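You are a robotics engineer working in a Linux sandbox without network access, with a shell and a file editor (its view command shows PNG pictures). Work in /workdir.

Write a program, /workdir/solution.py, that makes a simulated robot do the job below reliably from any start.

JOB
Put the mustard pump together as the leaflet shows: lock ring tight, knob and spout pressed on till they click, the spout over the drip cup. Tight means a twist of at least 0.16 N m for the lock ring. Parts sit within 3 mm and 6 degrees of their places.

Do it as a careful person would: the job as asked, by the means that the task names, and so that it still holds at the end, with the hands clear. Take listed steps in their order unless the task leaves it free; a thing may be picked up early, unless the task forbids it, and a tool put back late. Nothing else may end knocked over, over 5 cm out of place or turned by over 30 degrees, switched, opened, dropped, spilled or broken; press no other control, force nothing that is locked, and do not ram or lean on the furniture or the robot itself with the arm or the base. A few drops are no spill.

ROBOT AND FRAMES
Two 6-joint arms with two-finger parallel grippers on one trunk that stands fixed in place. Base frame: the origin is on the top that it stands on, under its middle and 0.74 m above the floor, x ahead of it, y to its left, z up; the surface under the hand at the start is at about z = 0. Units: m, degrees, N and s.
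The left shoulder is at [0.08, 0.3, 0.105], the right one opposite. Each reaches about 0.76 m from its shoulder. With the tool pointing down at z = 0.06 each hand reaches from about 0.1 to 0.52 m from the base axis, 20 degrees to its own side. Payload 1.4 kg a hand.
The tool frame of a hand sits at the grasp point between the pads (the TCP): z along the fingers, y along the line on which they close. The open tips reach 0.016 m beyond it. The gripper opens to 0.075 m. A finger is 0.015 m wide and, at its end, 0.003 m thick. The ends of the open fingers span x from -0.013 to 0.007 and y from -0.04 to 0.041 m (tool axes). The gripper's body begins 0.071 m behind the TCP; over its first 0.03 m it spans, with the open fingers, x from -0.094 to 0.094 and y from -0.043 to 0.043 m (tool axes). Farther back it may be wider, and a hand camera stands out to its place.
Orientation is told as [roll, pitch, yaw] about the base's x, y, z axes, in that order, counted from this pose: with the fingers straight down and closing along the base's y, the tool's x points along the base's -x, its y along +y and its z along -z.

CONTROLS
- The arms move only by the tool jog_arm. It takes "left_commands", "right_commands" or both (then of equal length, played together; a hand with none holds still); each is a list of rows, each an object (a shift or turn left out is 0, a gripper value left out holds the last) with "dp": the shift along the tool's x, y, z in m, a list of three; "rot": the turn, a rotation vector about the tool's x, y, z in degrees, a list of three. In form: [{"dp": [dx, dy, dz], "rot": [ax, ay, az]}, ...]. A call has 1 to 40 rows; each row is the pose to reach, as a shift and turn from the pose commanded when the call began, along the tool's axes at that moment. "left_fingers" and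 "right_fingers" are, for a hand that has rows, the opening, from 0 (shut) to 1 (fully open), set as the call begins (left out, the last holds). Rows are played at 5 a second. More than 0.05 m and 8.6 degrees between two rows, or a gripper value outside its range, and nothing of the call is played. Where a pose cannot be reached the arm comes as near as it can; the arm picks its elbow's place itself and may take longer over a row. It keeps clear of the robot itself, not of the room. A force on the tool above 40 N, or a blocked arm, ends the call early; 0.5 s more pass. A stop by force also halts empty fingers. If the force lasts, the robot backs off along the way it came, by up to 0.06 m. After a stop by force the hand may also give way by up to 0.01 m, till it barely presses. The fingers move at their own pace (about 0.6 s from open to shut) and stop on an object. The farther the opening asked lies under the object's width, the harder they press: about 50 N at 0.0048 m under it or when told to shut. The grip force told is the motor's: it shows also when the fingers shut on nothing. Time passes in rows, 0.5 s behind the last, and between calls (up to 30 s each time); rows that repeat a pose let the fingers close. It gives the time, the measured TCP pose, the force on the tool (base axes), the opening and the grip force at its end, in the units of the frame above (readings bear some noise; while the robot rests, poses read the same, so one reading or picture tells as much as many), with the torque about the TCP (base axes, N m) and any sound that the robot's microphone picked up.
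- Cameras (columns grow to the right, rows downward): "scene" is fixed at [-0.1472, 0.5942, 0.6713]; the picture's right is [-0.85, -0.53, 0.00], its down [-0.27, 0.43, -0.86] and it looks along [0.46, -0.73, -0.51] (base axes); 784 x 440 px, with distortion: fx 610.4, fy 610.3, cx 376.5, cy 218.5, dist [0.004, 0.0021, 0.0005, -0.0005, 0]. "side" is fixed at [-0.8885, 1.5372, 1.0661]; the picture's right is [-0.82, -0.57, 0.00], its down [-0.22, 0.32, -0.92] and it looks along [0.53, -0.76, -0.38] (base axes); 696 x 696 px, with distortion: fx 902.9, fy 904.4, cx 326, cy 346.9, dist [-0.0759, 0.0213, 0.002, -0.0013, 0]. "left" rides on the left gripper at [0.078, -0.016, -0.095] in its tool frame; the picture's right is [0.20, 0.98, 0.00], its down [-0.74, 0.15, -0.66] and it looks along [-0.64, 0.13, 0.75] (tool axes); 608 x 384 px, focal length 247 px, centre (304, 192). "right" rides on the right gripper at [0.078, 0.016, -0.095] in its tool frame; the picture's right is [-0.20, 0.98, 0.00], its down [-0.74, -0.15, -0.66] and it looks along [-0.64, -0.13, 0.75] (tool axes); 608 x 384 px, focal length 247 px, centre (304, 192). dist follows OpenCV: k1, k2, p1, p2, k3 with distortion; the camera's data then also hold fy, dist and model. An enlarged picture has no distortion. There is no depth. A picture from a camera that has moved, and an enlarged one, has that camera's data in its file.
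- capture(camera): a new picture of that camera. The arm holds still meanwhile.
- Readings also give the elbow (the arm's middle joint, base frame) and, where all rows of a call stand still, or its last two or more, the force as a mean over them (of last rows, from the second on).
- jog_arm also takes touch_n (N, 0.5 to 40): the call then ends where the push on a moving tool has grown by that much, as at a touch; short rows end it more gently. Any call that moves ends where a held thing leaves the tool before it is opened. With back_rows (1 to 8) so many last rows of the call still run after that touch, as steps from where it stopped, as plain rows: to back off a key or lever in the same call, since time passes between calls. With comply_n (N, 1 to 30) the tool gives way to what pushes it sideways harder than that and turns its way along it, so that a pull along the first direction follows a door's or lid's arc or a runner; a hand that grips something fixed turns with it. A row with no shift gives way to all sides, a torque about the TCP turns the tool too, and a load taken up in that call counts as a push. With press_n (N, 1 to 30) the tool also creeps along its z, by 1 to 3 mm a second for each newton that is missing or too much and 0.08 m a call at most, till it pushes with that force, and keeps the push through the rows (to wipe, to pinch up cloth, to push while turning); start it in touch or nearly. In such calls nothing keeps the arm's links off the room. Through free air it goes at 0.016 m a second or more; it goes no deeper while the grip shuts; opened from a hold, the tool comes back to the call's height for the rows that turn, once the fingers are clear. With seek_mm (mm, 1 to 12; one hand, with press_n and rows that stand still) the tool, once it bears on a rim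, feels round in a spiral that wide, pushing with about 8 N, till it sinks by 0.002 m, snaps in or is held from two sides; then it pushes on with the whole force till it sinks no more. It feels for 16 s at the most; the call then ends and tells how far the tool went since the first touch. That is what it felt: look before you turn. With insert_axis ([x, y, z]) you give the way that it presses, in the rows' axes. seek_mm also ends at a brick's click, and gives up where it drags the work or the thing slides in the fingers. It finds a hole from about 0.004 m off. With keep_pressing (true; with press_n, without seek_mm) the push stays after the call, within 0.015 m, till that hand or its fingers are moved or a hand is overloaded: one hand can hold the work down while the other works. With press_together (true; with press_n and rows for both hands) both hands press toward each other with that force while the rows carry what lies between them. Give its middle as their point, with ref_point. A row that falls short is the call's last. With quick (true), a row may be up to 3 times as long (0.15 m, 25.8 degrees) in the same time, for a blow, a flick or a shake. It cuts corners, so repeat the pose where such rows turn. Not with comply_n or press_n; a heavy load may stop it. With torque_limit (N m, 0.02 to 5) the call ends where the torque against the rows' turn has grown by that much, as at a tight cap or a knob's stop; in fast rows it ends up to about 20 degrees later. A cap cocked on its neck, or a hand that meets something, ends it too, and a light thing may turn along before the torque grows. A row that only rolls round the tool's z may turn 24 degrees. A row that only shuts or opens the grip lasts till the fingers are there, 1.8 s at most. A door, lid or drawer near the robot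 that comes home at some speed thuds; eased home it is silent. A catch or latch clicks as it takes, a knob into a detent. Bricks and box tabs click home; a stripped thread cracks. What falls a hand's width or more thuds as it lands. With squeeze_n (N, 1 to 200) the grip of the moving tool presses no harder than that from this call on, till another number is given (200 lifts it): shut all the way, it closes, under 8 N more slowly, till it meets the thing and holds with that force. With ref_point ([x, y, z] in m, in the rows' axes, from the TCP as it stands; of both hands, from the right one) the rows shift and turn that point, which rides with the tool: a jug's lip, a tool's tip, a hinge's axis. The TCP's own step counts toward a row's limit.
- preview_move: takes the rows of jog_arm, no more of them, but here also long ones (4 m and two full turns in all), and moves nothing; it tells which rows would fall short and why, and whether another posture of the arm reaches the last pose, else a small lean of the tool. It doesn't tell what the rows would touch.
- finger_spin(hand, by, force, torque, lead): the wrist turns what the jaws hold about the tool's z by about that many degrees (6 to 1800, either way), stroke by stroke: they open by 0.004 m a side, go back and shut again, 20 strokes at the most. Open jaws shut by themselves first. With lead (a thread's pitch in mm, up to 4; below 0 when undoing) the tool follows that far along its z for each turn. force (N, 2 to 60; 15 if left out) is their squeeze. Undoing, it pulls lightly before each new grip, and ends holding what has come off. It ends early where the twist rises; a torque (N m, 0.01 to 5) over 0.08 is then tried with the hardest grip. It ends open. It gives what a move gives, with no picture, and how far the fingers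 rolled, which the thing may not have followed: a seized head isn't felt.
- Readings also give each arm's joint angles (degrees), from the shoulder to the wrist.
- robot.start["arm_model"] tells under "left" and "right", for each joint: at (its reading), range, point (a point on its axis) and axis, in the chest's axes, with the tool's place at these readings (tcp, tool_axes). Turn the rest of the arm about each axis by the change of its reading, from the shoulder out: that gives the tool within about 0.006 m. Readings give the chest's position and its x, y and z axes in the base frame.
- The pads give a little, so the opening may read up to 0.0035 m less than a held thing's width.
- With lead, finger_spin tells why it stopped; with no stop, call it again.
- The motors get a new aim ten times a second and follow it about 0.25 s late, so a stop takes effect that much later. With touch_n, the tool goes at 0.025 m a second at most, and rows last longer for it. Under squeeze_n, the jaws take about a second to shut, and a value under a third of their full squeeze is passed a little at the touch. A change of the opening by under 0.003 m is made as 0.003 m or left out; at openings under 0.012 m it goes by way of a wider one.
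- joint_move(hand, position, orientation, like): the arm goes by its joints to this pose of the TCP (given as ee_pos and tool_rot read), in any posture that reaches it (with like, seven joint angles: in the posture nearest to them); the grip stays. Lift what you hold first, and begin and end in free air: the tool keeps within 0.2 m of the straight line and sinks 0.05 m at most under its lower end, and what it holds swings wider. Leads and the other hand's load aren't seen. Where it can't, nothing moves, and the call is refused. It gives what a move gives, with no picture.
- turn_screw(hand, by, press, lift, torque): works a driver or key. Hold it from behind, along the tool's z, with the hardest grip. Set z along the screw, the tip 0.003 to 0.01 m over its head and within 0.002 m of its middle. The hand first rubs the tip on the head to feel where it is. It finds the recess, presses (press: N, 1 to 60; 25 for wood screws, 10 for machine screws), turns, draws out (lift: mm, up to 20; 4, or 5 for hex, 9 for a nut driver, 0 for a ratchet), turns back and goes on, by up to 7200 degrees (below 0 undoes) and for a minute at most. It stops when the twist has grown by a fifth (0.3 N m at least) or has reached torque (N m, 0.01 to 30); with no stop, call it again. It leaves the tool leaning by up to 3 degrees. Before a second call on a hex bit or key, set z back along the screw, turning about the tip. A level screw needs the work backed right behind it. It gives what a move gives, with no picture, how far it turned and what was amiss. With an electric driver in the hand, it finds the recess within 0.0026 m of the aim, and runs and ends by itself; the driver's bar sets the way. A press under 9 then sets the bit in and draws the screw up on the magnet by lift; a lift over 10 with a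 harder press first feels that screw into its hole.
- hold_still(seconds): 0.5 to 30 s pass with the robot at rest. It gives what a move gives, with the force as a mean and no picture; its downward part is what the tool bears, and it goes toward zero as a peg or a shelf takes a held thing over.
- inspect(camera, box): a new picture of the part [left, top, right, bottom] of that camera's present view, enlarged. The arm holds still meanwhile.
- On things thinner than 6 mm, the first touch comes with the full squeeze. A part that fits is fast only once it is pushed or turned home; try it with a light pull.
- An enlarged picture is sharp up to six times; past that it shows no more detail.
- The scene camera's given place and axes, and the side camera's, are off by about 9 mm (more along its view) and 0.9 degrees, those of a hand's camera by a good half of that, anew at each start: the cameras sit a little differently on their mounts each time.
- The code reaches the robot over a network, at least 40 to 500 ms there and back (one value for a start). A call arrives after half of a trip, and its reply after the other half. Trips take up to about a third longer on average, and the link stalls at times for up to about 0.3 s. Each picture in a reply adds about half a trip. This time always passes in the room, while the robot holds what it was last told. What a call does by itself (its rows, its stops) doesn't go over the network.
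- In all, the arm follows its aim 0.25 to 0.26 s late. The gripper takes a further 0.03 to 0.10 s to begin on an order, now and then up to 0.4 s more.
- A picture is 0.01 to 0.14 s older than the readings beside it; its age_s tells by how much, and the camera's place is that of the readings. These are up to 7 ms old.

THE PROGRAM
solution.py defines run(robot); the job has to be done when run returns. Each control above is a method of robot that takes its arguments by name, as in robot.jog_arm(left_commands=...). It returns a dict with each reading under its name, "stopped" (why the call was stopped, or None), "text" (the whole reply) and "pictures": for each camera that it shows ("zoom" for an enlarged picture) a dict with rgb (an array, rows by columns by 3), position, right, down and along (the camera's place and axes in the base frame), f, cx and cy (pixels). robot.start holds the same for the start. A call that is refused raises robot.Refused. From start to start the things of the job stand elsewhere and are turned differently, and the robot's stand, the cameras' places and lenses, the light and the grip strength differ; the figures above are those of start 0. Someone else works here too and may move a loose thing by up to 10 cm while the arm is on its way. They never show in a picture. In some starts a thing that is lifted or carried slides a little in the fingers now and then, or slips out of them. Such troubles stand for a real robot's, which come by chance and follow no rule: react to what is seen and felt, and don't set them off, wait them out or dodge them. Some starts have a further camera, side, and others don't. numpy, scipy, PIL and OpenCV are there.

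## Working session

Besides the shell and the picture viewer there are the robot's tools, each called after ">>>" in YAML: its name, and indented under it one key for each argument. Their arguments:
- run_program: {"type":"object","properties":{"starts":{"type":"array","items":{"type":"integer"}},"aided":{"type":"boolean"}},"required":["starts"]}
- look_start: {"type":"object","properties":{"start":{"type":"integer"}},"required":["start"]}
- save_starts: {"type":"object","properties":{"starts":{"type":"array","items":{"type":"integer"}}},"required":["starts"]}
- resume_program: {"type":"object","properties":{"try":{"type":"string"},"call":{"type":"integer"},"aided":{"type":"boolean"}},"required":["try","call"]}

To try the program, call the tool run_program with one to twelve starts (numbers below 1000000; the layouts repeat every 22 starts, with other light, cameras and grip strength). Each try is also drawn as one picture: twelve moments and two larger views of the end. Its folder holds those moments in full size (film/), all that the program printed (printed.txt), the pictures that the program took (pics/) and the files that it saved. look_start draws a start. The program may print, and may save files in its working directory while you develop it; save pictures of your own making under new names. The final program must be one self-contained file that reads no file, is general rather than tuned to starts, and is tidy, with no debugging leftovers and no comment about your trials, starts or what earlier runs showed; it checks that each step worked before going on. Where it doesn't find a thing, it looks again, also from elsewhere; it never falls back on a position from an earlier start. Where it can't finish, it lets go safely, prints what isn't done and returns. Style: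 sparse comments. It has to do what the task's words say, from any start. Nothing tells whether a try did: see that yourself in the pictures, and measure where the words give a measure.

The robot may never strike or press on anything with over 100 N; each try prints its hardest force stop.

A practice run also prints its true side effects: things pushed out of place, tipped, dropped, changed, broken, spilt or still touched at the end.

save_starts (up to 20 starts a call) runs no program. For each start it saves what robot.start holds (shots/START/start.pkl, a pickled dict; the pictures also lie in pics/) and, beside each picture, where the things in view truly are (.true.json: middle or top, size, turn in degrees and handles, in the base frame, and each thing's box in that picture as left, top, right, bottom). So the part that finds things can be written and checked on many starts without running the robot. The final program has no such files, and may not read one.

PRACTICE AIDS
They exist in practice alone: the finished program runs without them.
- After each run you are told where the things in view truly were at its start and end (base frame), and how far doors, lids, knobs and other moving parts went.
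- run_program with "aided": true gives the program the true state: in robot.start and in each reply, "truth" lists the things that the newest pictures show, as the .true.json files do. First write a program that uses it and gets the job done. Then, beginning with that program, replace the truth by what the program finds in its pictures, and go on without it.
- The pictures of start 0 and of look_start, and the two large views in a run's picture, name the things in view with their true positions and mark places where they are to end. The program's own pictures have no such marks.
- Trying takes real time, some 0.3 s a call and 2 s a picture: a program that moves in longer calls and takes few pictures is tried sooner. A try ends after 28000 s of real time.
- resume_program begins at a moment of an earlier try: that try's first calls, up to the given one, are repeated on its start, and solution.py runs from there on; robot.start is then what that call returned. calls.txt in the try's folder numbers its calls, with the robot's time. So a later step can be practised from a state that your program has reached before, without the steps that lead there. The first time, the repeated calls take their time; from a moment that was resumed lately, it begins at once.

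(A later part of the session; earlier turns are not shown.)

>>> run_program:
  starts: [287,289,290,291,292,293,294,295,296,297,299,301]

```text
start 287: the program ran to its end; ended at 1097 s after 513 calls; force stops 0; side effects: none; picture: runs/066_start287/film.png
truly, at the start (base frame, m): drip cup middle [0.436, -0.462, 0.028], turned 138.0 degrees; pump lid middle [0.344, 0.044, 0.029], turned 159.0 degrees; pump barrel middle [0.147, -0.104, 0.018], turned -83.0 degrees; valve ball middle [0.29, -0.32, 0.03], turned 90.0 degrees; pump spring middle [0.39, -0.08, 0.057], turned -90.0 degrees; pump plunger middle [0.487, -0.221, 0.052], turned -120.0 degrees; lock ring middle [0.308, -0.537, 0.012], turned -2.0 degrees; pump knob middle [0.349, -0.461, 0.028], turned 81.0 degrees; pump spout middle [0.348, -0.4, 0.021], turned -76.0 degrees; red napkin middle [0.481, 0.276, 0.018], its own corners [[0.499, 0.269, 0.008], [0.533, 0.195, 0.01], [0.459, 0.161, 0.001], [0.379, 0.378, 0.001]], 33% lying open; blue peg tin middle [0.27, 0.34, 0.015], turned -90.0 degrees; clothes peg middle [0.26, 0.245, 0.006], turned -90.0 degrees; mustard well middle [0.34, -0.205, 0.077], turned -90.0 degrees; blue drying board middle [0.375, -0.205, 0.019], turned -90.0 degrees; green fry carton middle [0.37, 0.54, 0.012], turned -90.0 degrees; yellow t-shirt middle [0.341, -0.682, 0.032], its own corners (two of the hem, then the upper outer ends) [[0.345, -0.761, 0.001], [0.337, -0.689, 0.001], [0.439, -0.633, 0.001], [0.264, -0.737, 0.001]], the middle of its top edge [0.363, -0.598, 0.005], 21% lying open
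truly, at the end (base frame, m): drip cup middle [0.271, -0.206, 0.04], turned 165.0 degrees; pump lid middle [0.376, -0.205, 0.151], turned -90.0 degrees; pump barrel middle [0.394, -0.205, 0.112], turned 64.0 degrees; valve ball middle [0.394, -0.205, 0.061], turned 139.0 degrees; pump spring middle [0.394, -0.206, 0.104], turned -61.0 degrees; pump plunger middle [0.394, -0.205, 0.189], turned -133.0 degrees; lock ring middle [0.394, -0.205, 0.169], turned 46.0 degrees; pump knob middle [0.394, -0.205, 0.232], turned 130.0 degrees; pump spout middle [0.303, -0.204, 0.19], turned -91.0 degrees; yellow t-shirt middle [0.341, -0.682, 0.032], its own corners (two of the hem, then the upper outer ends) [[0.345, -0.761, 0.001], [0.337, -0.689, 0.001], [0.439, -0.633, 0.001], [0.264, -0.737, 0.001]], the middle of its top edge [0.363, -0.598, 0.005], 21% lying open; green fry carton middle [0.37, 0.54, 0.012], turned -90.0 degrees; blue peg tin middle [0.27, 0.34, 0.015], turned -90.0 degrees; red napkin middle [0.481, 0.276, 0.018], its own corners [[0.499, 0.269, 0.008], [0.533, 0.195, 0.01], [0.459, 0.161, 0.001], [0.379, 0.378, 0.001]], 33% lying open; box leaflet middle [0.619, 0.89, 0.133], turned -90.0 degrees; mustard well middle [0.34, -0.205, 0.077], turned -90.0 degrees; clothes peg middle [0.26, 0.245, 0.006], turned -90.0 degrees
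truly, parts that move: pizza box lid flap turns from 90 (shut) to 0 (open) degrees: 0 at the start, 0 to 0 on the way, 0 at the end; pizza box lid turns from 90 (shut) to 0 (open) degrees: 0 at the start, 0 to 0 on the way, 0 at the end; pizza box right lid wing turns from 90 (shut) to 0 (open) degrees: 0 at the start, 0 to 0 on the way, 0 at the end; pizza box left lid wing turns from 90 (shut) to 0 (open) degrees: 0 at the start, 0 to 0 on the way, 0 at the end; pizza box left back ear turns from 90 (shut) to 0 (open) degrees: 0 at the start, 0 to 0 on the way, 0 at the end
Trying the knob again: the knob is not where it was
The pump is put together.

start 289: the program ran to its end; ended at 1150 s after 530 calls; force stops 0; side effects: none; picture: runs/066_start289/film.png
truly, at the start (base frame, m): drip cup middle [0.5, -0.265, 0.028], turned 77.0 degrees; pump lid middle [0.461, 0.231, 0.029], turned -175.0 degrees; pump barrel middle [0.191, -0.026, 0.064], turned -102.0 degrees; valve ball middle [0.29, -0.17, 0.03], turned 90.0 degrees; pump spring middle [0.39, 0.07, 0.057], turned -90.0 degrees; pump plunger middle [0.516, -0.147, 0.052], turned -64.0 degrees; lock ring middle [0.202, -0.222, 0.018], turned 97.0 degrees; pump knob middle [0.469, -0.342, 0.028], turned 57.0 degrees; pump spout middle [0.388, -0.225, 0.051], turned -90.0 degrees; red napkin middle [0.481, 0.426, 0.018], its own corners [[0.499, 0.419, 0.008], [0.533, 0.345, 0.01], [0.459, 0.311, 0.001], [0.379, 0.528, 0.001]], 33% lying open; clothes peg middle [0.26, 0.395, 0.006], turned -90.0 degrees; mustard well middle [0.34, -0.055, 0.077], turned -90.0 degrees; blue peg tin middle [0.27, 0.49, 0.015], turned -90.0 degrees; yellow t-shirt middle [0.341, -0.532,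 0.032], its own corners (two of the hem, then the upper outer ends) [[0.345, -0.611, 0.001], [0.337, -0.539, 0.001], [0.439, -0.483, 0.001], [0.264, -0.587, 0.001]], the middle of its top edge [0.363, -0.448, 0.005], 21% lying open; blue drying board middle [0.375, -0.055, 0.019], turned -90.0 degrees; pump leaflet middle [0.648, -0.018, 0.133], turned -90.0 degrees
truly, at the end (base frame, m): drip cup middle [0.27, -0.055, 0.04], turned 77.0 degrees; pump lid middle [0.375, -0.055, 0.151], turned -91.0 degrees; pump barrel middle [0.393, -0.055, 0.112], turned -120.0 degrees; valve ball middle [0.393, -0.055, 0.061], turned 77.0 degrees; pump spring middle [0.393, -0.055, 0.104], turned -95.0 degrees; pump plunger middle [0.394, -0.055, 0.189], turned -48.0 degrees; lock ring middle [0.393, -0.055, 0.169], turned 95.0 degrees; pump knob middle [0.394, -0.055, 0.232], turned 96.0 degrees; pump spout middle [0.303, -0.054, 0.19], turned -91.0 degrees; yellow t-shirt middle [0.341, -0.532, 0.032], its own corners (two of the hem, then the upper outer ends) [[0.345, -0.611, 0.001], [0.337, -0.539, 0.001], [0.439, -0.483, 0.001], [0.264, -0.587, 0.001]], the middle of its top edge [0.363, -0.448, 0.005], 21% lying open; blue peg tin middle [0.27, 0.49, 0.015], turned -90.0 degrees; red napkin middle [0.481, 0.426, 0.018], its own corners [[0.499, 0.419, 0.008], [0.533, 0.345, 0.01], [0.459, 0.311, 0.001], [0.379, 0.528, 0.001]], 33% lying open; clothes peg middle [0.26, 0.395, 0.006], turned -90.0 degrees
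truly, parts that move: pizza box lid flap turns from 90 (shut) to 0 (open) degrees: 0 at the start, 0 to 0 on the way, 0 at the end
The pump is put together.

start 290: the program ran to its end; ended at 1191 s after 566 calls; force stops 0; side effects: cook tee was pushed out of place; picture: runs/066_start290/film.png
truly, at the start (base frame, m): drip cup middle [0.307, -0.457, 0.028], turned 60.0 degrees; pump lid middle [0.311, 0.02, 0.029], turned 90.0 degrees; pump barrel middle [0.178, -0.083, 0.076], turned 45.0 degrees; valve ball middle [0.24, -0.32, 0.03], turned 90.0 degrees; pump spring middle [0.34, -0.08, 0.057], turned -90.0 degrees; pump plunger middle [0.462, -0.361, 0.052], turned 38.0 degrees; lock ring middle [0.232, -0.462, 0.024], turned 103.0 degrees; pump knob middle [0.381, -0.589, 0.016], turned -144.0 degrees; pump spout middle [0.316, -0.314, 0.021], turned -76.0 degrees; red napkin middle [0.431, 0.276, 0.018], its own corners [[0.449, 0.269, 0.008], [0.483, 0.195, 0.01], [0.409, 0.161, 0.001], [0.329, 0.378, 0.001]], 33% lying open; yellow t-shirt middle [0.291, -0.682, 0.032], its own corners (two of the hem, then the upper outer ends) [[0.295, -0.761, 0.001], [0.287, -0.689, 0.001], [0.389, -0.633, 0.001], [0.214, -0.737, 0.001]], the middle of its top edge [0.313, -0.598, 0.005], 21% lying open; blue peg tin middle [0.22, 0.34, 0.015], turned -90.0 degrees; clothes peg middle [0.21, 0.245, 0.006], turned -90.0 degrees; green fry carton middle [0.32, 0.54, 0.012], turned -90.0 degrees; red fry carton middle [0.16, 0.54, 0.012], turned -90.0 degrees; mustard well middle [0.29, -0.205, 0.077], turned -90.0 degrees
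truly, at the end (base frame, m): drip cup middle [0.221, -0.204, 0.04], turned 172.0 degrees; pump lid middle [0.325, -0.205, 0.151], turned -91.0 degrees; pump barrel middle [0.343, -0.205, 0.112], turned -27.0 degrees; valve ball middle [0.343, -0.205, 0.061], turned 150.0 degrees; pump spring middle [0.344, -0.205, 0.104], turned -79.0 degrees; pump plunger middle [0.343, -0.206, 0.189], turned 67.0 degrees; lock ring middle [0.343, -0.205, 0.169], turned 151.0 degrees; pump knob middle [0.343, -0.206, 0.232], turned -29.0 degrees; pump spout middle [0.253, -0.204, 0.19], turned -91.0 degrees; green fry carton middle [0.32, 0.54, 0.012], turned -90.0 degrees; pizza box left lid wing middle [0.343, 0.735, 0.002], turned to 0.0 degrees (shut 90.0, open 0.0); pizza box lid flap middle [0.235, 0.625, 0.002], turned to 0.0 degrees (shut 90.0, open 0.0); yellow t-shirt middle [0.487, -0.382, 0.027], its own corners (two of the hem, then the upper outer ends) [[0.514, -0.58, 0.002], [0.476, -0.4, 0.003], [0.519, -0.16, 0.018], [0.34, -0.518, 0.012]], the middle of its top edge [0.476, -0.339, 0.014], 37% lying open; pizza box lid middle [0.235, 0.738, 0.002], turned to 0.0 degrees (shut 90.0, open 0.0); red fry carton middle [0.16, 0.54, 0.012], turned -90.0 degrees; blue peg tin middle [0.22, 0.34, 0.015], turned -90.0 degrees
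truly, parts that move: pizza box left lid wing turns from 90 (shut) to 0 (open) degrees: 0 at the start, 0 to 0 on the way, 0 at the end; pizza box lid flap turns from 90 (shut) to 0 (open) degrees: 0 at the start, 0 to 0 on the way, 0 at the end; pizza box lid turns from 90 (shut) to 0 (open) degrees: 0 at the start, 0 to 0 on the way, 0 at the end
The pump is put together.

start 291: the program ran to its end; ended at 1220 s after 578 calls; force stops 0; side effects: none; picture: runs/066_start291/film.png
truly, at the start (base frame, m): drip cup middle [0.327, -0.351, 0.028], turned 124.0 degrees; pump lid middle [0.396, 0.05, 0.029], turned -80.0 degrees; pump barrel middle [0.248, -0.008, 0.076], turned -7.0 degrees; valve ball middle [0.24, -0.32, 0.03], turned 90.0 degrees; pump spring middle [0.34, -0.08, 0.057], turned -90.0 degrees; pump plunger middle [0.46, -0.495, 0.052], turned 12.0 degrees; lock ring middle [0.226, -0.461, 0.024], turned 42.0 degrees; pump knob middle [0.331, -0.49, 0.028], turned 76.0 degrees; red napkin middle [0.431, 0.276, 0.018], its own corners [[0.449, 0.269, 0.008], [0.483, 0.195, 0.01], [0.409, 0.161, 0.001], [0.329, 0.378, 0.001]], 33% lying open; blue peg tin middle [0.22, 0.34, 0.015], turned -90.0 degrees; clothes peg middle [0.21, 0.245, 0.006], turned -90.0 degrees; yellow t-shirt middle [0.291, -0.682, 0.032], its own corners (two of the hem, then the upper outer ends) [[0.295, -0.761, 0.001], [0.287, -0.689, 0.001], [0.389, -0.633, 0.001], [0.214, -0.737, 0.001]], the middle of its top edge [0.313, -0.598, 0.005], 21% lying open; green fry carton middle [0.32, 0.54, 0.012], turned -90.0 degrees; red fry carton middle [0.16, 0.54, 0.012], turned -90.0 degrees; mustard well middle [0.29, -0.205, 0.077], turned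 -90.0 degrees; blue drying board middle [0.325, -0.205, 0.019], turned -90.0 degrees
truly, at the end (base frame, m): drip cup middle [0.22, -0.205, 0.04], turned -79.0 degrees; pump lid middle [0.325, -0.205, 0.151], turned -91.0 degrees; pump barrel middle [0.343, -0.205, 0.112], turned -51.0 degrees; pump spring middle [0.344, -0.205, 0.104], turned -88.0 degrees; pump plunger middle [0.343, -0.204, 0.189], turned 60.0 degrees; lock ring middle [0.343, -0.205, 0.169], turned 64.0 degrees; pump knob middle [0.343, -0.204, 0.232], turned 134.0 degrees; pump spout middle [0.253, -0.204, 0.19], turned -91.0 degrees; yellow t-shirt middle [0.291, -0.682, 0.032], its own corners (two of the hem, then the upper outer ends) [[0.295, -0.761, 0.001], [0.287, -0.689, 0.001], [0.389, -0.633, 0.001], [0.214, -0.737, 0.001]], the middle of its top edge [0.313, -0.598, 0.005], 21% lying open; green fry carton middle [0.32, 0.54, 0.012], turned -90.0 degrees; pizza box left lid wing middle [0.343, 0.735, 0.002], turned to 0.0 degrees (shut 90.0, open 0.0); pizza box lid flap middle [0.235, 0.625, 0.002], turned to 0.0 degrees (shut 90.0, open 0.0); pizza box lid middle [0.235, 0.738, 0.002], turned to 0.0 degrees (shut 90.0, open 0.0); red fry carton middle [0.16, 0.54, 0.012], turned -90.0 degrees; pizza box left back ear middle [0.353, 0.857, 0.002], turned to 0.0 degrees (shut 90.0, open 0.0); box leaflet middle [0.569, 0.89, 0.133], turned -90.0 degrees
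truly, parts that move: pizza box left lid wing turns from 90 (shut) to 0 (open) degrees: 0 at the start, 0 to 0 on the way, 0 at the end; pizza box lid flap turns from 90 (shut) to 0 (open) degrees: 0 at the start, 0 to 0 on the way, 0 at the end; pizza box lid turns from 90 (shut) to 0 (open) degrees: 0 at the start, 0 to 0 on the way, 0 at the end; pizza box left back ear turns from 90 (shut) to 0 (open) degrees: 0 at the start, 0 to 0 on the way, 0 at the end
Trying the lid again: the right arm was stopped: stopped in row 8 (right hand): the held thing left the tool; the commanded pose is now the measured one
Trying the lock ring again: the lock ring is not where it was
The pump is put together.

start 292: the program ran to its end; ended at 1092 s after 505 calls; force stops 0; side effects: none; picture: runs/066_start292/film.png
truly, at the start (base frame, m): drip cup middle [0.461, -0.355, 0.028], turned -54.0 degrees; pump lid middle [0.483, 0.078, 0.029], turned 177.0 degrees; pump barrel middle [0.192, -0.028, 0.064], turned -69.0 degrees; valve ball middle [0.29, -0.27, 0.03], turned 90.0 degrees; pump spring middle [0.39, -0.03, 0.057], turned -90.0 degrees; pump plunger middle [0.561, -0.026, 0.034], turned -49.0 degrees; lock ring middle [0.268, -0.441, 0.024], turned -177.0 degrees; pump knob middle [0.523, -0.278, 0.028], turned 2.0 degrees; pump spout middle [0.491, -0.442, 0.019], turned -56.0 degrees; red napkin middle [0.481, 0.326, 0.018], its own corners [[0.499, 0.319, 0.008], [0.533, 0.245, 0.01], [0.459, 0.211, 0.001], [0.379, 0.428, 0.001]], 33% lying open; mustard well middle [0.34, -0.155, 0.077], turned -90.0 degrees; clothes peg middle [0.26, 0.295, 0.006], turned -90.0 degrees; blue drying board middle [0.375, -0.155, 0.019], turned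 -90.0 degrees; blue peg tin middle [0.27, 0.39, 0.015], turned -90.0 degrees; pump leaflet middle [0.661, -0.159, 0.133], turned -89.0 degrees; green fry carton middle [0.37, 0.59, 0.012], turned -90.0 degrees
truly, at the end (base frame, m): drip cup middle [0.271, -0.155, 0.04], turned -42.0 degrees; pump lid middle [0.375, -0.155, 0.151], turned -91.0 degrees; pump barrel middle [0.393, -0.155, 0.112], turned -120.0 degrees; pump spring middle [0.393, -0.155, 0.104], turned -82.0 degrees; pump plunger middle [0.394, -0.155, 0.189], turned -33.0 degrees; lock ring middle [0.393, -0.155, 0.169], turned -141.0 degrees; pump knob middle [0.394, -0.155, 0.232], turned 10.0 degrees; pump spout middle [0.302, -0.154, 0.19], turned -90.0 degrees; green fry carton middle [0.37, 0.59, 0.012], turned -90.0 degrees; yellow t-shirt middle [0.341, -0.632, 0.032], its own corners (two of the hem, then the upper outer ends) [[0.345, -0.711, 0.001], [0.337, -0.639, 0.001], [0.439, -0.583, 0.001], [0.264, -0.687, 0.001]], the middle of its top edge [0.363, -0.548, 0.005], 21% lying open; pizza box lid flap middle [0.285, 0.675, 0.002], turned to 0.0 degrees (shut 90.0, open 0.0); red fry carton middle [0.21, 0.59, 0.012], turned -90.0 degrees; pizza box left lid wing middle [0.393, 0.785, 0.002], turned to 0.0 degrees (shut 90.0, open 0.0); blue peg tin middle [0.27, 0.39, 0.015], turned -90.0 degrees; pizza box lid middle [0.285, 0.788, 0.002], turned to 0.0 degrees (shut 90.0, open 0.0); red napkin middle [0.481, 0.326, 0.018], its own corners [[0.499, 0.319, 0.008], [0.533, 0.245, 0.01], [0.459, 0.211, 0.001], [0.379, 0.428, 0.001]], 33% lying open
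truly, parts that move: pizza box lid flap turns from 90 (shut) to 0 (open) degrees: 0 at the start, 0 to 0 on the way, 0 at the end; pizza box left lid wing turns from 90 (shut) to 0 (open) degrees: 0 at the start, 0 to 0 on the way, 0 at the end; pizza box lid turns from 90 (shut) to 0 (open) degrees: 0 at the start, 0 to 0 on the way, 0 at the end
The pump is put together.

start 293: the program ran to its end; ended at 1152 s after 501 calls; force stops 0; side effects: none; picture: runs/066_start293/film.png
truly, at the start (base frame, m): drip cup middle [0.477, -0.441, 0.028], turned -61.0 degrees; pump lid middle [0.463, 0.118, 0.029], turned -19.0 degrees; pump barrel middle [0.305, 0.049, 0.076], turned 117.0 degrees; valve ball middle [0.29, -0.27, 0.03], turned 90.0 degrees; pump spring middle [0.39, -0.03, 0.057], turned -90.0 degrees; pump plunger middle [0.505, -0.177, 0.052], turned -90.0 degrees; lock ring middle [0.254, -0.335, 0.024], turned -7.0 degrees; pump knob middle [0.37, -0.41, 0.028], turned -90.0 degrees; pump spout middle [0.494, -0.33, 0.021], turned -16.0 degrees; red napkin middle [0.481, 0.326, 0.018], its own corners [[0.499, 0.319, 0.008], [0.533, 0.245, 0.01], [0.459, 0.211, 0.001], [0.379, 0.428, 0.001]], 33% lying open; mustard well middle [0.34, -0.155, 0.077], turned -90.0 degrees; clothes peg middle [0.26, 0.295, 0.006], turned -90.0 degrees; blue drying board middle [0.375, -0.155, 0.019], turned -90.0 degrees; blue peg tin middle [0.27, 0.39, 0.015], turned -90.0 degrees; pump leaflet middle [0.659, -0.151, 0.133], turned -90.0 degrees; green fry carton middle [0.37, 0.59, 0.012], turned -90.0 degrees
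truly, at the end (base frame, m): drip cup middle [0.271, -0.155, 0.04], turned -135.0 degrees; pump lid middle [0.375, -0.155, 0.151], turned -90.0 degrees; pump barrel middle [0.393, -0.155, 0.112], turned 86.0 degrees; pump spring middle [0.393, -0.155, 0.104], turned -76.0 degrees; pump plunger middle [0.394, -0.155, 0.189], turned -146.0 degrees; lock ring middle [0.393, -0.156, 0.169], turned 19.0 degrees; pump knob middle [0.394, -0.155, 0.233], turned -40.0 degrees; pump spout middle [0.303, -0.155, 0.19], turned -91.0 degrees; yellow t-shirt middle [0.341, -0.632, 0.032], its own corners (two of the hem, then the upper outer ends) [[0.345, -0.711, 0.001], [0.337, -0.639, 0.001], [0.439, -0.583, 0.001], [0.264, -0.687, 0.001]], the middle of its top edge [0.363, -0.548, 0.005], 21% lying open; green fry carton middle [0.37, 0.59, 0.012], turned -90.0 degrees; blue peg tin middle [0.27, 0.39, 0.015], turned -90.0 degrees; red napkin middle [0.481, 0.326, 0.018], its own corners [[0.499, 0.319, 0.008], [0.533, 0.245, 0.01], [0.459, 0.211, 0.001], [0.379, 0.428, 0.001]], 33% lying open; clothes peg middle [0.26, 0.295, 0.006], turned -90.0 degrees
truly, parts that move: pizza box lid flap turns from 90 (shut) to 0 (open) degrees: 0 at the start, 0 to 0 on the way, 0 at the end; pizza box left lid wing turns from 90 (shut) to 0 (open) degrees: 0 at the start, 0 to 0 on the way, 0 at the end; pizza box lid turns from 90 (shut) to 0 (open) degrees: 0 at the start, 0 to 0 on the way, 0 at the end
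The pump is put together.

start 294: the program ran to its end; ended at 1016 s after 478 calls; force stops 0; side effects: none; picture: runs/066_start294/film.png
truly, at the start (base frame, m): drip cup middle [0.5, -0.253, 0.028], turned 50.0 degrees; pump lid middle [0.474, 0.06, 0.029], turned 174.0 degrees; pump barrel middle [0.244, -0.065, 0.076], turned -144.0 degrees; valve ball middle [0.29, -0.32, 0.03], turned 90.0 degrees; pump spring middle [0.39, -0.08, 0.057], turned -90.0 degrees; pump plunger middle [0.506, -0.386, 0.052], turned 144.0 degrees; lock ring middle [0.24, -0.385, 0.024], turned 164.0 degrees; pump knob middle [0.467, -0.467, 0.028], turned -142.0 degrees; pump spout middle [0.361, -0.442, 0.021], turned -105.0 degrees; red napkin middle [0.481, 0.276, 0.018], its own corners [[0.499, 0.269, 0.008], [0.533, 0.195, 0.01], [0.459, 0.161, 0.001], [0.379, 0.378, 0.001]], 33% lying open; blue peg tin middle [0.27, 0.34, 0.015], turned -90.0 degrees; clothes peg middle [0.26, 0.245, 0.006], turned -90.0 degrees; mustard well middle [0.34, -0.206, 0.077], turned -89.0 degrees; blue drying board middle [0.375, -0.205, 0.019], turned -90.0 degrees; green fry carton middle [0.37, 0.54, 0.012], turned -90.0 degrees; yellow t-shirt middle [0.341, -0.682, 0.032], its own corners (two of the hem, then the upper outer ends) [[0.345, -0.761, 0.001], [0.337, -0.689, 0.001], [0.439, -0.633, 0.001], [0.264, -0.737, 0.001]], the middle of its top edge [0.363, -0.598, 0.005], 21% lying open
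truly, at the end (base frame, m): drip cup middle [0.271, -0.206, 0.04], turned -29.0 degrees; pump lid middle [0.375, -0.205, 0.151], turned -90.0 degrees; pump barrel middle [0.393, -0.205, 0.112], turned -175.0 degrees; valve ball middle [0.393, -0.205, 0.061], turned 127.0 degrees; pump spring middle [0.393, -0.204, 0.104], turned -80.0 degrees; pump plunger middle [0.393, -0.205, 0.189], turned 175.0 degrees; lock ring middle [0.393, -0.205, 0.169], turned -150.0 degrees; pump knob middle [0.393, -0.205, 0.232], turned -103.0 degrees; pump spout middle [0.303, -0.205, 0.19], turned -90.0 degrees; yellow t-shirt middle [0.341, -0.682, 0.032], its own corners (two of the hem, then the upper outer ends) [[0.345, -0.761, 0.001], [0.337, -0.689, 0.001], [0.439, -0.633, 0.001], [0.264, -0.737, 0.001]], the middle of its top edge [0.363, -0.598, 0.005], 21% lying open; red fry carton middle [0.21, 0.54, 0.012], turned -90.0 degrees; blue peg tin middle [0.27, 0.34, 0.015], turned -90.0 degrees; red napkin middle [0.481, 0.276, 0.018], its own corners [[0.499, 0.269, 0.008], [0.533, 0.195, 0.01], [0.459, 0.161, 0.001], [0.379, 0.378, 0.001]], 33% lying open; mustard well middle [0.34, -0.206, 0.077], turned -89.0 degrees; clothes peg middle [0.26, 0.245, 0.006], turned -90.0 degrees
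truly, parts that move: pizza box lid flap turns from 90 (shut) to 0 (open) degrees: 0 at the start, 0 to 0 on the way, 0 at the end; pizza box left lid wing turns from 90 (shut) to 0 (open) degrees: 0 at the start, 0 to 0 on the way, 0 at the end; pizza box lid turns from 90 (shut) to 0 (open) degrees: 0 at the start, 0 to 0 on the way, 0 at the end; pizza box right lid wing turns from 90 (shut) to 0 (open) degrees: 0 at the start, 0 to 0 on the way, 0 at the end
The pump is put together.

start 295: the program ran to its end; ended at 1115 s after 511 calls; force stops 0; side effects: none; picture: runs/066_start295/film.png
truly, at the start (base frame, m): drip cup middle [0.472, -0.321, 0.028], turned 80.0 degrees; pump lid middle [0.343, 0.032, 0.029], turned 89.0 degrees; pump barrel middle [0.288, -0.095, 0.076], turned -46.0 degrees; valve ball middle [0.24, -0.32, 0.03], turned 90.0 degrees; pump spring middle [0.34, -0.08, 0.057], turned -90.0 degrees; pump plunger middle [0.449, -0.259, 0.052], turned -85.0 degrees; lock ring middle [0.25, -0.53, 0.018], turned 111.0 degrees; pump knob middle [0.279, -0.438, 0.028], turned -59.0 degrees; pump spout middle [0.434, -0.511, 0.016], turned -81.0 degrees; red napkin middle [0.431, 0.276, 0.018], its own corners [[0.449, 0.269, 0.008], [0.483, 0.195, 0.01], [0.409, 0.161, 0.001], [0.329, 0.378, 0.001]], 33% lying open; mustard well middle [0.29, -0.205, 0.077], turned -90.0 degrees; blue drying board middle [0.325, -0.205, 0.019], turned -90.0 degrees; blue peg tin middle [0.22, 0.34, 0.015], turned -90.0 degrees; clothes peg middle [0.21, 0.245, 0.006], turned -90.0 degrees; pump leaflet middle [0.615, -0.197, 0.133], turned -90.0 degrees; green fry carton middle [0.32, 0.54, 0.012], turned -90.0 degrees
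truly, at the end (base frame, m): drip cup middle [0.22, -0.204, 0.04], turned -34.0 degrees; pump lid middle [0.325, -0.205, 0.151], turned -91.0 degrees; pump barrel middle [0.343, -0.205, 0.112], turned -79.0 degrees; valve ball middle [0.343, -0.205, 0.061], turned 86.0 degrees; pump spring middle [0.344, -0.206, 0.104], turned -82.0 degrees; pump plunger middle [0.344, -0.205, 0.189], turned -136.0 degrees; lock ring middle [0.343, -0.205, 0.169], turned 167.0 degrees; pump knob middle [0.344, -0.205, 0.233], turned 7.0 degrees; pump spout middle [0.253, -0.204, 0.19], turned -90.0 degrees; yellow t-shirt middle [0.291, -0.682, 0.032], its own corners (two of the hem, then the upper outer ends) [[0.295, -0.761, 0.001], [0.287, -0.689, 0.001], [0.389, -0.633, 0.001], [0.214, -0.737, 0.001]], the middle of its top edge [0.313, -0.598, 0.005], 21% lying open; pizza box left lid wing middle [0.343, 0.735, 0.002], turned to 0.0 degrees (shut 90.0, open 0.0); pizza box lid flap middle [0.235, 0.625, 0.002], turned to 0.0 degrees (shut 90.0, open 0.0); pizza box lid middle [0.235, 0.738, 0.002], turned to 0.0 degrees (shut 90.0, open 0.0); red fry carton middle [0.16, 0.54, 0.012], turned -90.0 degrees; blue peg tin middle [0.22, 0.34, 0.015], turned -90.0 degrees; red napkin middle [0.431, 0.276, 0.018], its own corners [[0.449, 0.269, 0.008], [0.483, 0.195, 0.01], [0.409, 0.161, 0.001], [0.329, 0.378, 0.001]], 33% lying open
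truly, parts that move: pizza box left lid wing turns from 90 (shut) to 0 (open) degrees: 0 at the start, 0 to 0 on the way, 0 at the end; pizza box lid flap turns from 90 (shut) to 0 (open) degrees: 0 at the start, 0 to 0 on the way, 0 at the end; pizza box lid turns from 90 (shut) to 0 (open) degrees: 0 at the start, 0 to 0 on the way, 0 at the end
The pump is put together.

start 296: the program did not end by itself; ended at 147 s after 42 calls; force stops 0; side effects: none; picture: runs/066_start296/film.png
truly, at the start (base frame, m): drip cup middle [0.403, -0.399, 0.028], turned -108.0 degrees; pump lid middle [0.38, 0.051, 0.029], turned -85.0 degrees; pump barrel middle [0.088, -0.065, 0.018], turned -84.0 degrees; valve ball middle [0.24, -0.32, 0.03], turned 90.0 degrees; pump spring middle [0.34, -0.08, 0.057], turned -90.0 degrees; pump plunger middle [0.459, -0.566, 0.01], turned -6.0 degrees; lock ring middle [0.268, -0.514, 0.021], turned 149.0 degrees; pump knob middle [0.467, -0.334, 0.028], turned 104.0 degrees; pump spout middle [0.333, -0.325, 0.021], turned 103.0 degrees; red napkin middle [0.431, 0.276, 0.018], its own corners [[0.449, 0.269, 0.008], [0.483, 0.195, 0.01], [0.409, 0.161, 0.001], [0.329, 0.378, 0.001]], 33% lying open; mustard well middle [0.29, -0.205, 0.077], turned -90.0 degrees; blue drying board middle [0.325, -0.205, 0.019], turned -90.0 degrees; blue peg tin middle [0.22, 0.34, 0.015], turned -90.0 degrees; pump leaflet middle [0.61, -0.205, 0.133], turned -90.0 degrees; clothes peg middle [0.21, 0.245, 0.006], turned -90.0 degrees; green fry carton middle [0.32, 0.54, 0.012], turned -90.0 degrees
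truly, at the end (base frame, m): drip cup middle [0.403, -0.399, 0.028], turned -108.0 degrees; pump lid middle [0.38, 0.051, 0.029], turned -85.0 degrees; pump barrel middle [0.088, -0.065, 0.018], turned -84.0 degrees; valve ball middle [0.24, -0.32, 0.03], turned 90.0 degrees; pump spring middle [0.34, -0.08, 0.057], turned -90.0 degrees; pump plunger middle [0.459, -0.566, 0.01], turned -6.0 degrees; lock ring middle [0.268, -0.514, 0.021], turned 149.0 degrees; pump knob middle [0.467, -0.334, 0.028], turned 104.0 degrees; pump spout middle [0.333, -0.325, 0.021], turned 103.0 degrees; mustard well middle [0.29, -0.205, 0.077], turned -90.0 degrees; blue drying board middle [0.325, -0.205, 0.019], turned -90.0 degrees; green fry carton middle [0.32, 0.54, 0.012], turned -90.0 degrees; pizza box left lid wing middle [0.343, 0.735, 0.002], turned to 0.0 degrees (shut 90.0, open 0.0); pizza box lid flap middle [0.235, 0.625, 0.002], turned to 0.0 degrees (shut 90.0, open 0.0); pump leaflet middle [0.61, -0.205, 0.133], turned -90.0 degrees; pizza box lid middle [0.235, 0.738, 0.002], turned to 0.0 degrees (shut 90.0, open 0.0)
truly, parts that move: pizza box left lid wing turns from 90 (shut) to 0 (open) degrees: 0 at the start, 0 to 0 on the way, 0 at the end; pizza box lid flap turns from 90 (shut) to 0 (open) degrees: 0 at the start, 0 to 0 on the way, 0 at the end; pizza box lid turns from 90 (shut) to 0 (open) degrees: 0 at the start, 0 to 0 on the way, 0 at the end; pizza box left back ear turns from 90 (shut) to 0 (open) degrees: 0 at the start, 0 to 0 on the way, 0 at the end

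start 297: the program ran to its end; ended at 999 s after 462 calls; force stops 0; side effects: none; picture: runs/066_start297/film.png
truly, at the start (base frame, m): drip cup middle [0.369, -0.346, 0.028], turned -22.0 degrees; pump lid middle [0.458, 0.055, 0.029], turned -99.0 degrees; pump barrel middle [0.297, -0.036, 0.076], turned -107.0 degrees; valve ball middle [0.29, -0.32, 0.03], turned 90.0 degrees; pump spring middle [0.39, -0.08, 0.057], turned -90.0 degrees; pump plunger middle [0.503, -0.055, 0.052], turned -145.0 degrees; lock ring middle [0.217, -0.352, 0.021], turned -81.0 degrees; pump knob middle [0.503, -0.364, 0.028], turned -71.0 degrees; pump spout middle [0.528, -0.179, 0.016], turned 11.0 degrees; red napkin middle [0.481, 0.276, 0.018], its own corners [[0.499, 0.269, 0.008], [0.533, 0.195, 0.01], [0.459, 0.161, 0.001], [0.379, 0.378, 0.001]], 33% lying open; blue peg tin middle [0.27, 0.34, 0.015], turned -90.0 degrees; clothes peg middle [0.26, 0.245, 0.006], turned -90.0 degrees; mustard well middle [0.34, -0.206, 0.077], turned -90.0 degrees; blue drying board middle [0.375, -0.205, 0.019], turned -90.0 degrees; green fry carton middle [0.37, 0.54, 0.012], turned -90.0 degrees; yellow t-shirt middle [0.341, -0.682, 0.032], its own corners (two of the hem, then the upper outer ends) [[0.345, -0.761, 0.001], [0.337, -0.689, 0.001], [0.439, -0.633, 0.001], [0.264, -0.737, 0.001]], the middle of its top edge [0.363, -0.598, 0.005], 21% lying open
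truly, at the end (base frame, m): drip cup middle [0.271, -0.205, 0.04], turned -12.0 degrees; pump lid middle [0.375, -0.205, 0.151], turned -90.0 degrees; pump barrel middle [0.393, -0.205, 0.112], turned -143.0 degrees; valve ball middle [0.393, -0.205, 0.061], turned 137.0 degrees; pump spring middle [0.394, -0.205, 0.104], turned -91.0 degrees; pump plunger middle [0.393, -0.204, 0.189], turned -155.0 degrees; lock ring middle [0.393, -0.205, 0.169], turned 159.0 degrees; pump knob middle [0.393, -0.204, 0.232], turned -41.0 degrees; pump spout middle [0.303, -0.205, 0.19], turned -90.0 degrees; green fry carton middle [0.37, 0.54, 0.012], turned -90.0 degrees; yellow t-shirt middle [0.341, -0.682, 0.032], its own corners (two of the hem, then the upper outer ends) [[0.345, -0.761, 0.001], [0.337, -0.689, 0.001], [0.439, -0.633, 0.001], [0.264, -0.737, 0.001]], the middle of its top edge [0.363, -0.598, 0.005], 21% lying open; pizza box lid flap middle [0.285, 0.625, 0.002], turned to 0.0 degrees (shut 90.0, open 0.0); red fry carton middle [0.21, 0.54, 0.012], turned -90.0 degrees; pizza box lid middle [0.285, 0.738, 0.002], turned to 0.0 degrees (shut 90.0, open 0.0); pizza box right lid wing middle [0.177, 0.735, 0.002], turned to 0.0 degrees (shut 90.0, open 0.0); blue peg tin middle [0.27, 0.34, 0.015], turned -90.0 degrees
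truly, parts that move: pizza box lid flap turns from 90 (shut) to 0 (open) degrees: 0 at the start, 0 to 0 on the way, 0 at the end; pizza box lid turns from 90 (shut) to 0 (open) degrees: 0 at the start, 0 to 0 on the way, 0 at the end; pizza box right lid wing turns from 90 (shut) to 0 (open) degrees: 0 at the start, 0 to 0 on the way, 0 at the end; pizza box left lid wing turns from 90 (shut) to 0 (open) degrees: 0 at the start, 0 to 0 on the way, 0 at the end
The pump is put together.

start 299: the program ran to its end; ended at 1072 s after 518 calls; force stops 0; side effects: none; picture: runs/066_start299/film.png
truly, at the start (base frame, m): drip cup middle [0.446, -0.484, 0.028], turned -54.0 degrees; pump lid middle [0.383, 0.036, 0.029], turned -2.0 degrees; pump barrel middle [0.242, -0.005, 0.076], turned -34.0 degrees; valve ball middle [0.29, -0.32, 0.03], turned 90.0 degrees; pump spring middle [0.39, -0.08, 0.057], turned -90.0 degrees; pump plunger middle [0.371, -0.395, 0.052], turned 107.0 degrees; lock ring middle [0.204, -0.377, 0.018], turned -34.0 degrees; pump knob middle [0.44, -0.399, 0.028], turned -118.0 degrees; pump spout middle [0.523, -0.448, 0.02], turned 0.0 degrees; red napkin middle [0.481, 0.276, 0.018], its own corners [[0.499, 0.269, 0.008], [0.533, 0.195, 0.01], [0.459, 0.161, 0.001], [0.379, 0.378, 0.001]], 33% lying open; blue peg tin middle [0.27, 0.34, 0.015], turned -90.0 degrees; yellow t-shirt middle [0.341, -0.682, 0.032], its own corners (two of the hem, then the upper outer ends) [[0.345, -0.761, 0.001], [0.337, -0.689, 0.001], [0.439, -0.633, 0.001], [0.264, -0.737, 0.001]], the middle of its top edge [0.363, -0.598, 0.005], 21% lying open; green fry carton middle [0.37, 0.54, 0.012], turned -90.0 degrees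; mustard well middle [0.34, -0.206, 0.077], turned -89.0 degrees; blue drying board middle [0.375, -0.205, 0.019], turned -90.0 degrees
truly, at the end (base frame, m): drip cup middle [0.271, -0.207, 0.04], turned -25.0 degrees; pump lid middle [0.375, -0.206, 0.151], turned -90.0 degrees; pump barrel middle [0.393, -0.205, 0.112], turned -83.0 degrees; valve ball middle [0.393, -0.205, 0.061], turned 106.0 degrees; pump spring middle [0.393, -0.204, 0.104], turned -92.0 degrees; pump plunger middle [0.393, -0.205, 0.189], turned 137.0 degrees; lock ring middle [0.393, -0.206, 0.169], turned 175.0 degrees; pump knob middle [0.393, -0.205, 0.232], turned -78.0 degrees; pump spout middle [0.303, -0.205, 0.19], turned -91.0 degrees; yellow t-shirt middle [0.341, -0.682, 0.032], its own corners (two of the hem, then the upper outer ends) [[0.345, -0.761, 0.001], [0.337, -0.689, 0.001], [0.439, -0.633, 0.001], [0.264, -0.737, 0.001]], the middle of its top edge [0.363, -0.598, 0.005], 21% lying open; blue peg tin middle [0.27, 0.34, 0.015], turned -90.0 degrees; red napkin middle [0.481, 0.276, 0.018], its own corners [[0.499, 0.269, 0.008], [0.533, 0.195, 0.01], [0.459, 0.161, 0.001], [0.379, 0.378, 0.001]], 33% lying open; mustard well middle [0.34, -0.206, 0.077], turned -89.0 degrees; clothes peg middle [0.26, 0.245, 0.006], turned -90.0 degrees; blue drying board middle [0.375, -0.205, 0.019], turned -90.0 degrees
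truly, parts that move: pizza box lid flap turns from 90 (shut) to 0 (open) degrees: 0 at the start, 0 to 0 on the way, 0 at the end; pizza box left lid wing turns from 90 (shut) to 0 (open) degrees: 0 at the start, 0 to 0 on the way, 0 at the end; pizza box lid turns from 90 (shut) to 0 (open) degrees: 0 at the start, 0 to 0 on the way, 0 at the end
Trying the spout again: the grip missed the spout
The pump is put together.

start 301: the program ran to its end; ended at 1086 s after 504 calls; force stops 0; side effects: none; picture: runs/066_start301/film.png
truly, at the start (base frame, m): drip cup middle [0.445, -0.365, 0.028], turned -44.0 degrees; pump lid middle [0.345, 0.037, 0.029], turned 165.0 degrees; pump barrel middle [0.152, -0.066, 0.064], turned -124.0 degrees; valve ball middle [0.24, -0.32, 0.03], turned 90.0 degrees; pump spring middle [0.34, -0.08, 0.057], turned -90.0 degrees; pump plunger middle [0.354, -0.416, 0.052], turned -159.0 degrees; lock ring middle [0.189, -0.394, 0.024], turned 26.0 degrees; pump knob middle [0.444, -0.588, 0.016], turned 99.0 degrees; pump spout middle [0.338, -0.375, 0.051], turned -90.0 degrees; red napkin middle [0.431, 0.276, 0.018], its own corners [[0.449, 0.269, 0.008], [0.483, 0.195, 0.01], [0.409, 0.161, 0.001], [0.329, 0.378, 0.001]], 33% lying open; blue peg tin middle [0.22, 0.34, 0.015], turned -90.0 degrees; yellow t-shirt middle [0.291, -0.682, 0.032], its own corners (two of the hem, then the upper outer ends) [[0.295, -0.761, 0.001], [0.287, -0.689, 0.001], [0.389, -0.633, 0.001], [0.214, -0.737, 0.001]], the middle of its top edge [0.313, -0.598, 0.005], 21% lying open; green fry carton middle [0.32, 0.54, 0.012], turned -90.0 degrees; red fry carton middle [0.16, 0.54, 0.012], turned -90.0 degrees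; mustard well middle [0.29, -0.205, 0.077], turned -90.0 degrees; pizza box lid flap middle [0.235, 0.625, 0.002], turned to 0.0 degrees (shut 90.0, open 0.0)
truly, at the end (base frame, m): drip cup middle [0.219, -0.204, 0.04], turned -153.0 degrees; pump lid middle [0.325, -0.206, 0.151], turned -90.0 degrees; pump barrel middle [0.342, -0.206, 0.112], turned 157.0 degrees; pump spring middle [0.343, -0.207, 0.104], turned -41.0 degrees; pump plunger middle [0.343, -0.206, 0.189], turned -138.0 degrees; lock ring middle [0.343, -0.206, 0.169], turned -19.0 degrees; pump knob middle [0.343, -0.206, 0.233], turned 60.0 degrees; pump spout middle [0.252, -0.205, 0.19], turned -90.0 degrees; green fry carton middle [0.32, 0.54, 0.012], turned -90.0 degrees; yellow t-shirt middle [0.291, -0.682, 0.032], its own corners (two of the hem, then the upper outer ends) [[0.295, -0.761, 0.001], [0.287, -0.689, 0.001], [0.389, -0.633, 0.001], [0.214, -0.737, 0.001]], the middle of its top edge [0.313, -0.598, 0.005], 21% lying open; pizza box left lid wing middle [0.343, 0.735, 0.002], turned to 0.0 degrees (shut 90.0, open 0.0); pizza box lid flap middle [0.235, 0.625, 0.002], turned to 0.0 degrees (shut 90.0, open 0.0); red fry carton middle [0.16, 0.54, 0.012], turned -90.0 degrees; red napkin middle [0.431, 0.276, 0.018], its own corners [[0.449, 0.269, 0.008], [0.483, 0.195, 0.01], [0.409, 0.161, 0.001], [0.329, 0.378, 0.001]], 33% lying open; blue peg tin middle [0.22, 0.34, 0.015], turned -90.0 degrees; box leaflet middle [0.569, 0.89, 0.133], turned -90.0 degrees
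truly, parts that move: pizza box lid flap turns from 90 (shut) to 0 (open) degrees: 0 at the start, 0 to 0 on the way, 0 at the end; pizza box left lid wing turns from 90 (shut) to 0 (open) degrees: 0 at the start, 0 to 0 on the way, 0 at the end; pizza box lid turns from 90 (shut) to 0 (open) degrees: 0 at the start, 0 to 0 on the way, 0 at the end; pizza box left back ear turns from 90 (shut) to 0 (open) degrees: 0 at the start, 0 to 0 on the way, 0 at the end
Trying the spring again: the right arm was stopped: out of reach
The pump is put together.
```

```bash
cd /workdir; ls runs/066_start296 runs/066_start296/film; cat runs/066_start296/printed.txt; tail -12 runs/066_start296/calls.txt | cut -c1-220; ls -la --time-style=full-iso runs/066_start296 runs/066_start296/pics | tail -30; for s in 295 297; do ls -la --time-style=full-iso runs/066_start$s/film.png; done; free -m
```

```text
runs/066_start296:
calls.txt
film
film.png
pics
printed.txt
solution.py

runs/066_start296/film:
00_0s.png
01_15s.png
02_21s.png
03_39s.png
04_45s.png
05_61s.png
06_67s.png
07_82s.png
08_90s.png
09_101s.png
10_135s.png
11_147s.png
31 94.5 s capture
32 95.1 s inspect
33 100.7 s jog_arm
34 134.8 s jog_arm
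35 135.0 s capture
36 135.6 s inspect
37 141.0 s jog_arm
38 141.3 s capture
39 141.9 s inspect
40 145.9 s jog_arm
41 146.1 s capture
42 146.7 s inspect
-rw-r--r-- 1 agent agent    198 1970-01-01 00:00:00.000000000 +0000 024_left.json
-rw-r--r-- 1 agent agent 321482 1970-01-01 00:00:00.000000000 +0000 024_left.png
-rw-r--r-- 1 agent agent    201 1970-01-01 00:00:00.000000000 +0000 025_zoom.json
-rw-r--r-- 1 agent agent 321701 1970-01-01 00:00:00.000000000 +0000 025_zoom.png
-rw-r--r-- 1 agent agent    198 1970-01-01 00:00:00.000000000 +0000 028_zoom.json
-rw-r--r-- 1 agent agent 257353 1970-01-01 00:00:00.000000000 +0000 028_zoom.png
-rw-r--r-- 1 agent agent    202 1970-01-01 00:00:00.000000000 +0000 031_right.json
-rw-r--r-- 1 agent agent 318989 1970-01-01 00:00:00.000000000 +0000 031_right.png
-rw-r--r-- 1 agent agent    203 1970-01-01 00:00:00.000000000 +0000 033_right.json
-rw-r--r-- 1 agent agent 281637 1970-01-01 00:00:00.000000000 +0000 033_right.png
-rw-r--r-- 1 agent agent    197 1970-01-01 00:00:00.000000000 +0000 037_right.json
-rw-r--r-- 1 agent agent 312722 1970-01-01 00:00:00.000000000 +0000 037_right.png
-rw-r--r-- 1 agent agent    200 1970-01-01 00:00:00.000000000 +0000 041_right.json
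-rw-r--r-- 1 agent agent 293769 1970-01-01 00:00:00.000000000 +0000 041_right.png
-rw-r--r-- 1 agent agent    202 1970-01-01 00:00:00.000000000 +0000 043_right.json
-rw-r--r-- 1 agent agent 297258 1970-01-01 00:00:00.000000000 +0000 043_right.png
-rw-r--r-- 1 agent agent    201 1970-01-01 00:00:00.000000000 +0000 044_zoom.json
-rw-r--r-- 1 agent agent 266954 1970-01-01 00:00:00.000000000 +0000 044_zoom.png
-rw-r--r-- 1 agent agent    200 1970-01-01 00:00:00.000000000 +0000 050_right.json
-rw-r--r-- 1 agent agent 300924 1970-01-01 00:00:00.000000000 +0000 050_right.png
-rw-r--r-- 1 agent agent    199 1970-01-01 00:00:00.000000000 +0000 051_zoom.json
-rw-r--r-- 1 agent agent 262464 1970-01-01 00:00:00.000000000 +0000 051_zoom.png
-rw-r--r-- 1 agent agent    199 1970-01-01 00:00:00.000000000 +0000 053_right.json
-rw-r--r-- 1 agent agent 305206 1970-01-01 00:00:00.000000000 +0000 053_right.png
-rw-r--r-- 1 agent agent    201 1970-01-01 00:00:00.000000000 +0000 054_zoom.json
-rw-r--r-- 1 agent agent 266535 1970-01-01 00:00:00.000000000 +0000 054_zoom.png
-rw-r--r-- 1 agent agent    202 1970-01-01 00:00:00.000000000 +0000 057_right.json
-rw-r--r-- 1 agent agent 304594 1970-01-01 00:00:00.000000000 +0000 057_right.png
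-rw-r--r-- 1 agent agent    203 1970-01-01 00:00:00.000000000 +0000 058_zoom.json
-rw-r--r-- 1 agent agent 291088 1970-01-01 00:00:00.000000000 +0000 058_zoom.png
-rw-r--r-- 1 agent agent 1410680 1970-01-01 00:00:00.000000000 +0000 runs/066_start295/film.png
-rw-r--r-- 1 agent agent 1391686 1970-01-01 00:00:00.000000000 +0000 runs/066_start297/film.png
               total        used        free      shared  buff/cache   available
Mem:            3984         404        3410          13         439        3580
Swap:              0           0           0
```

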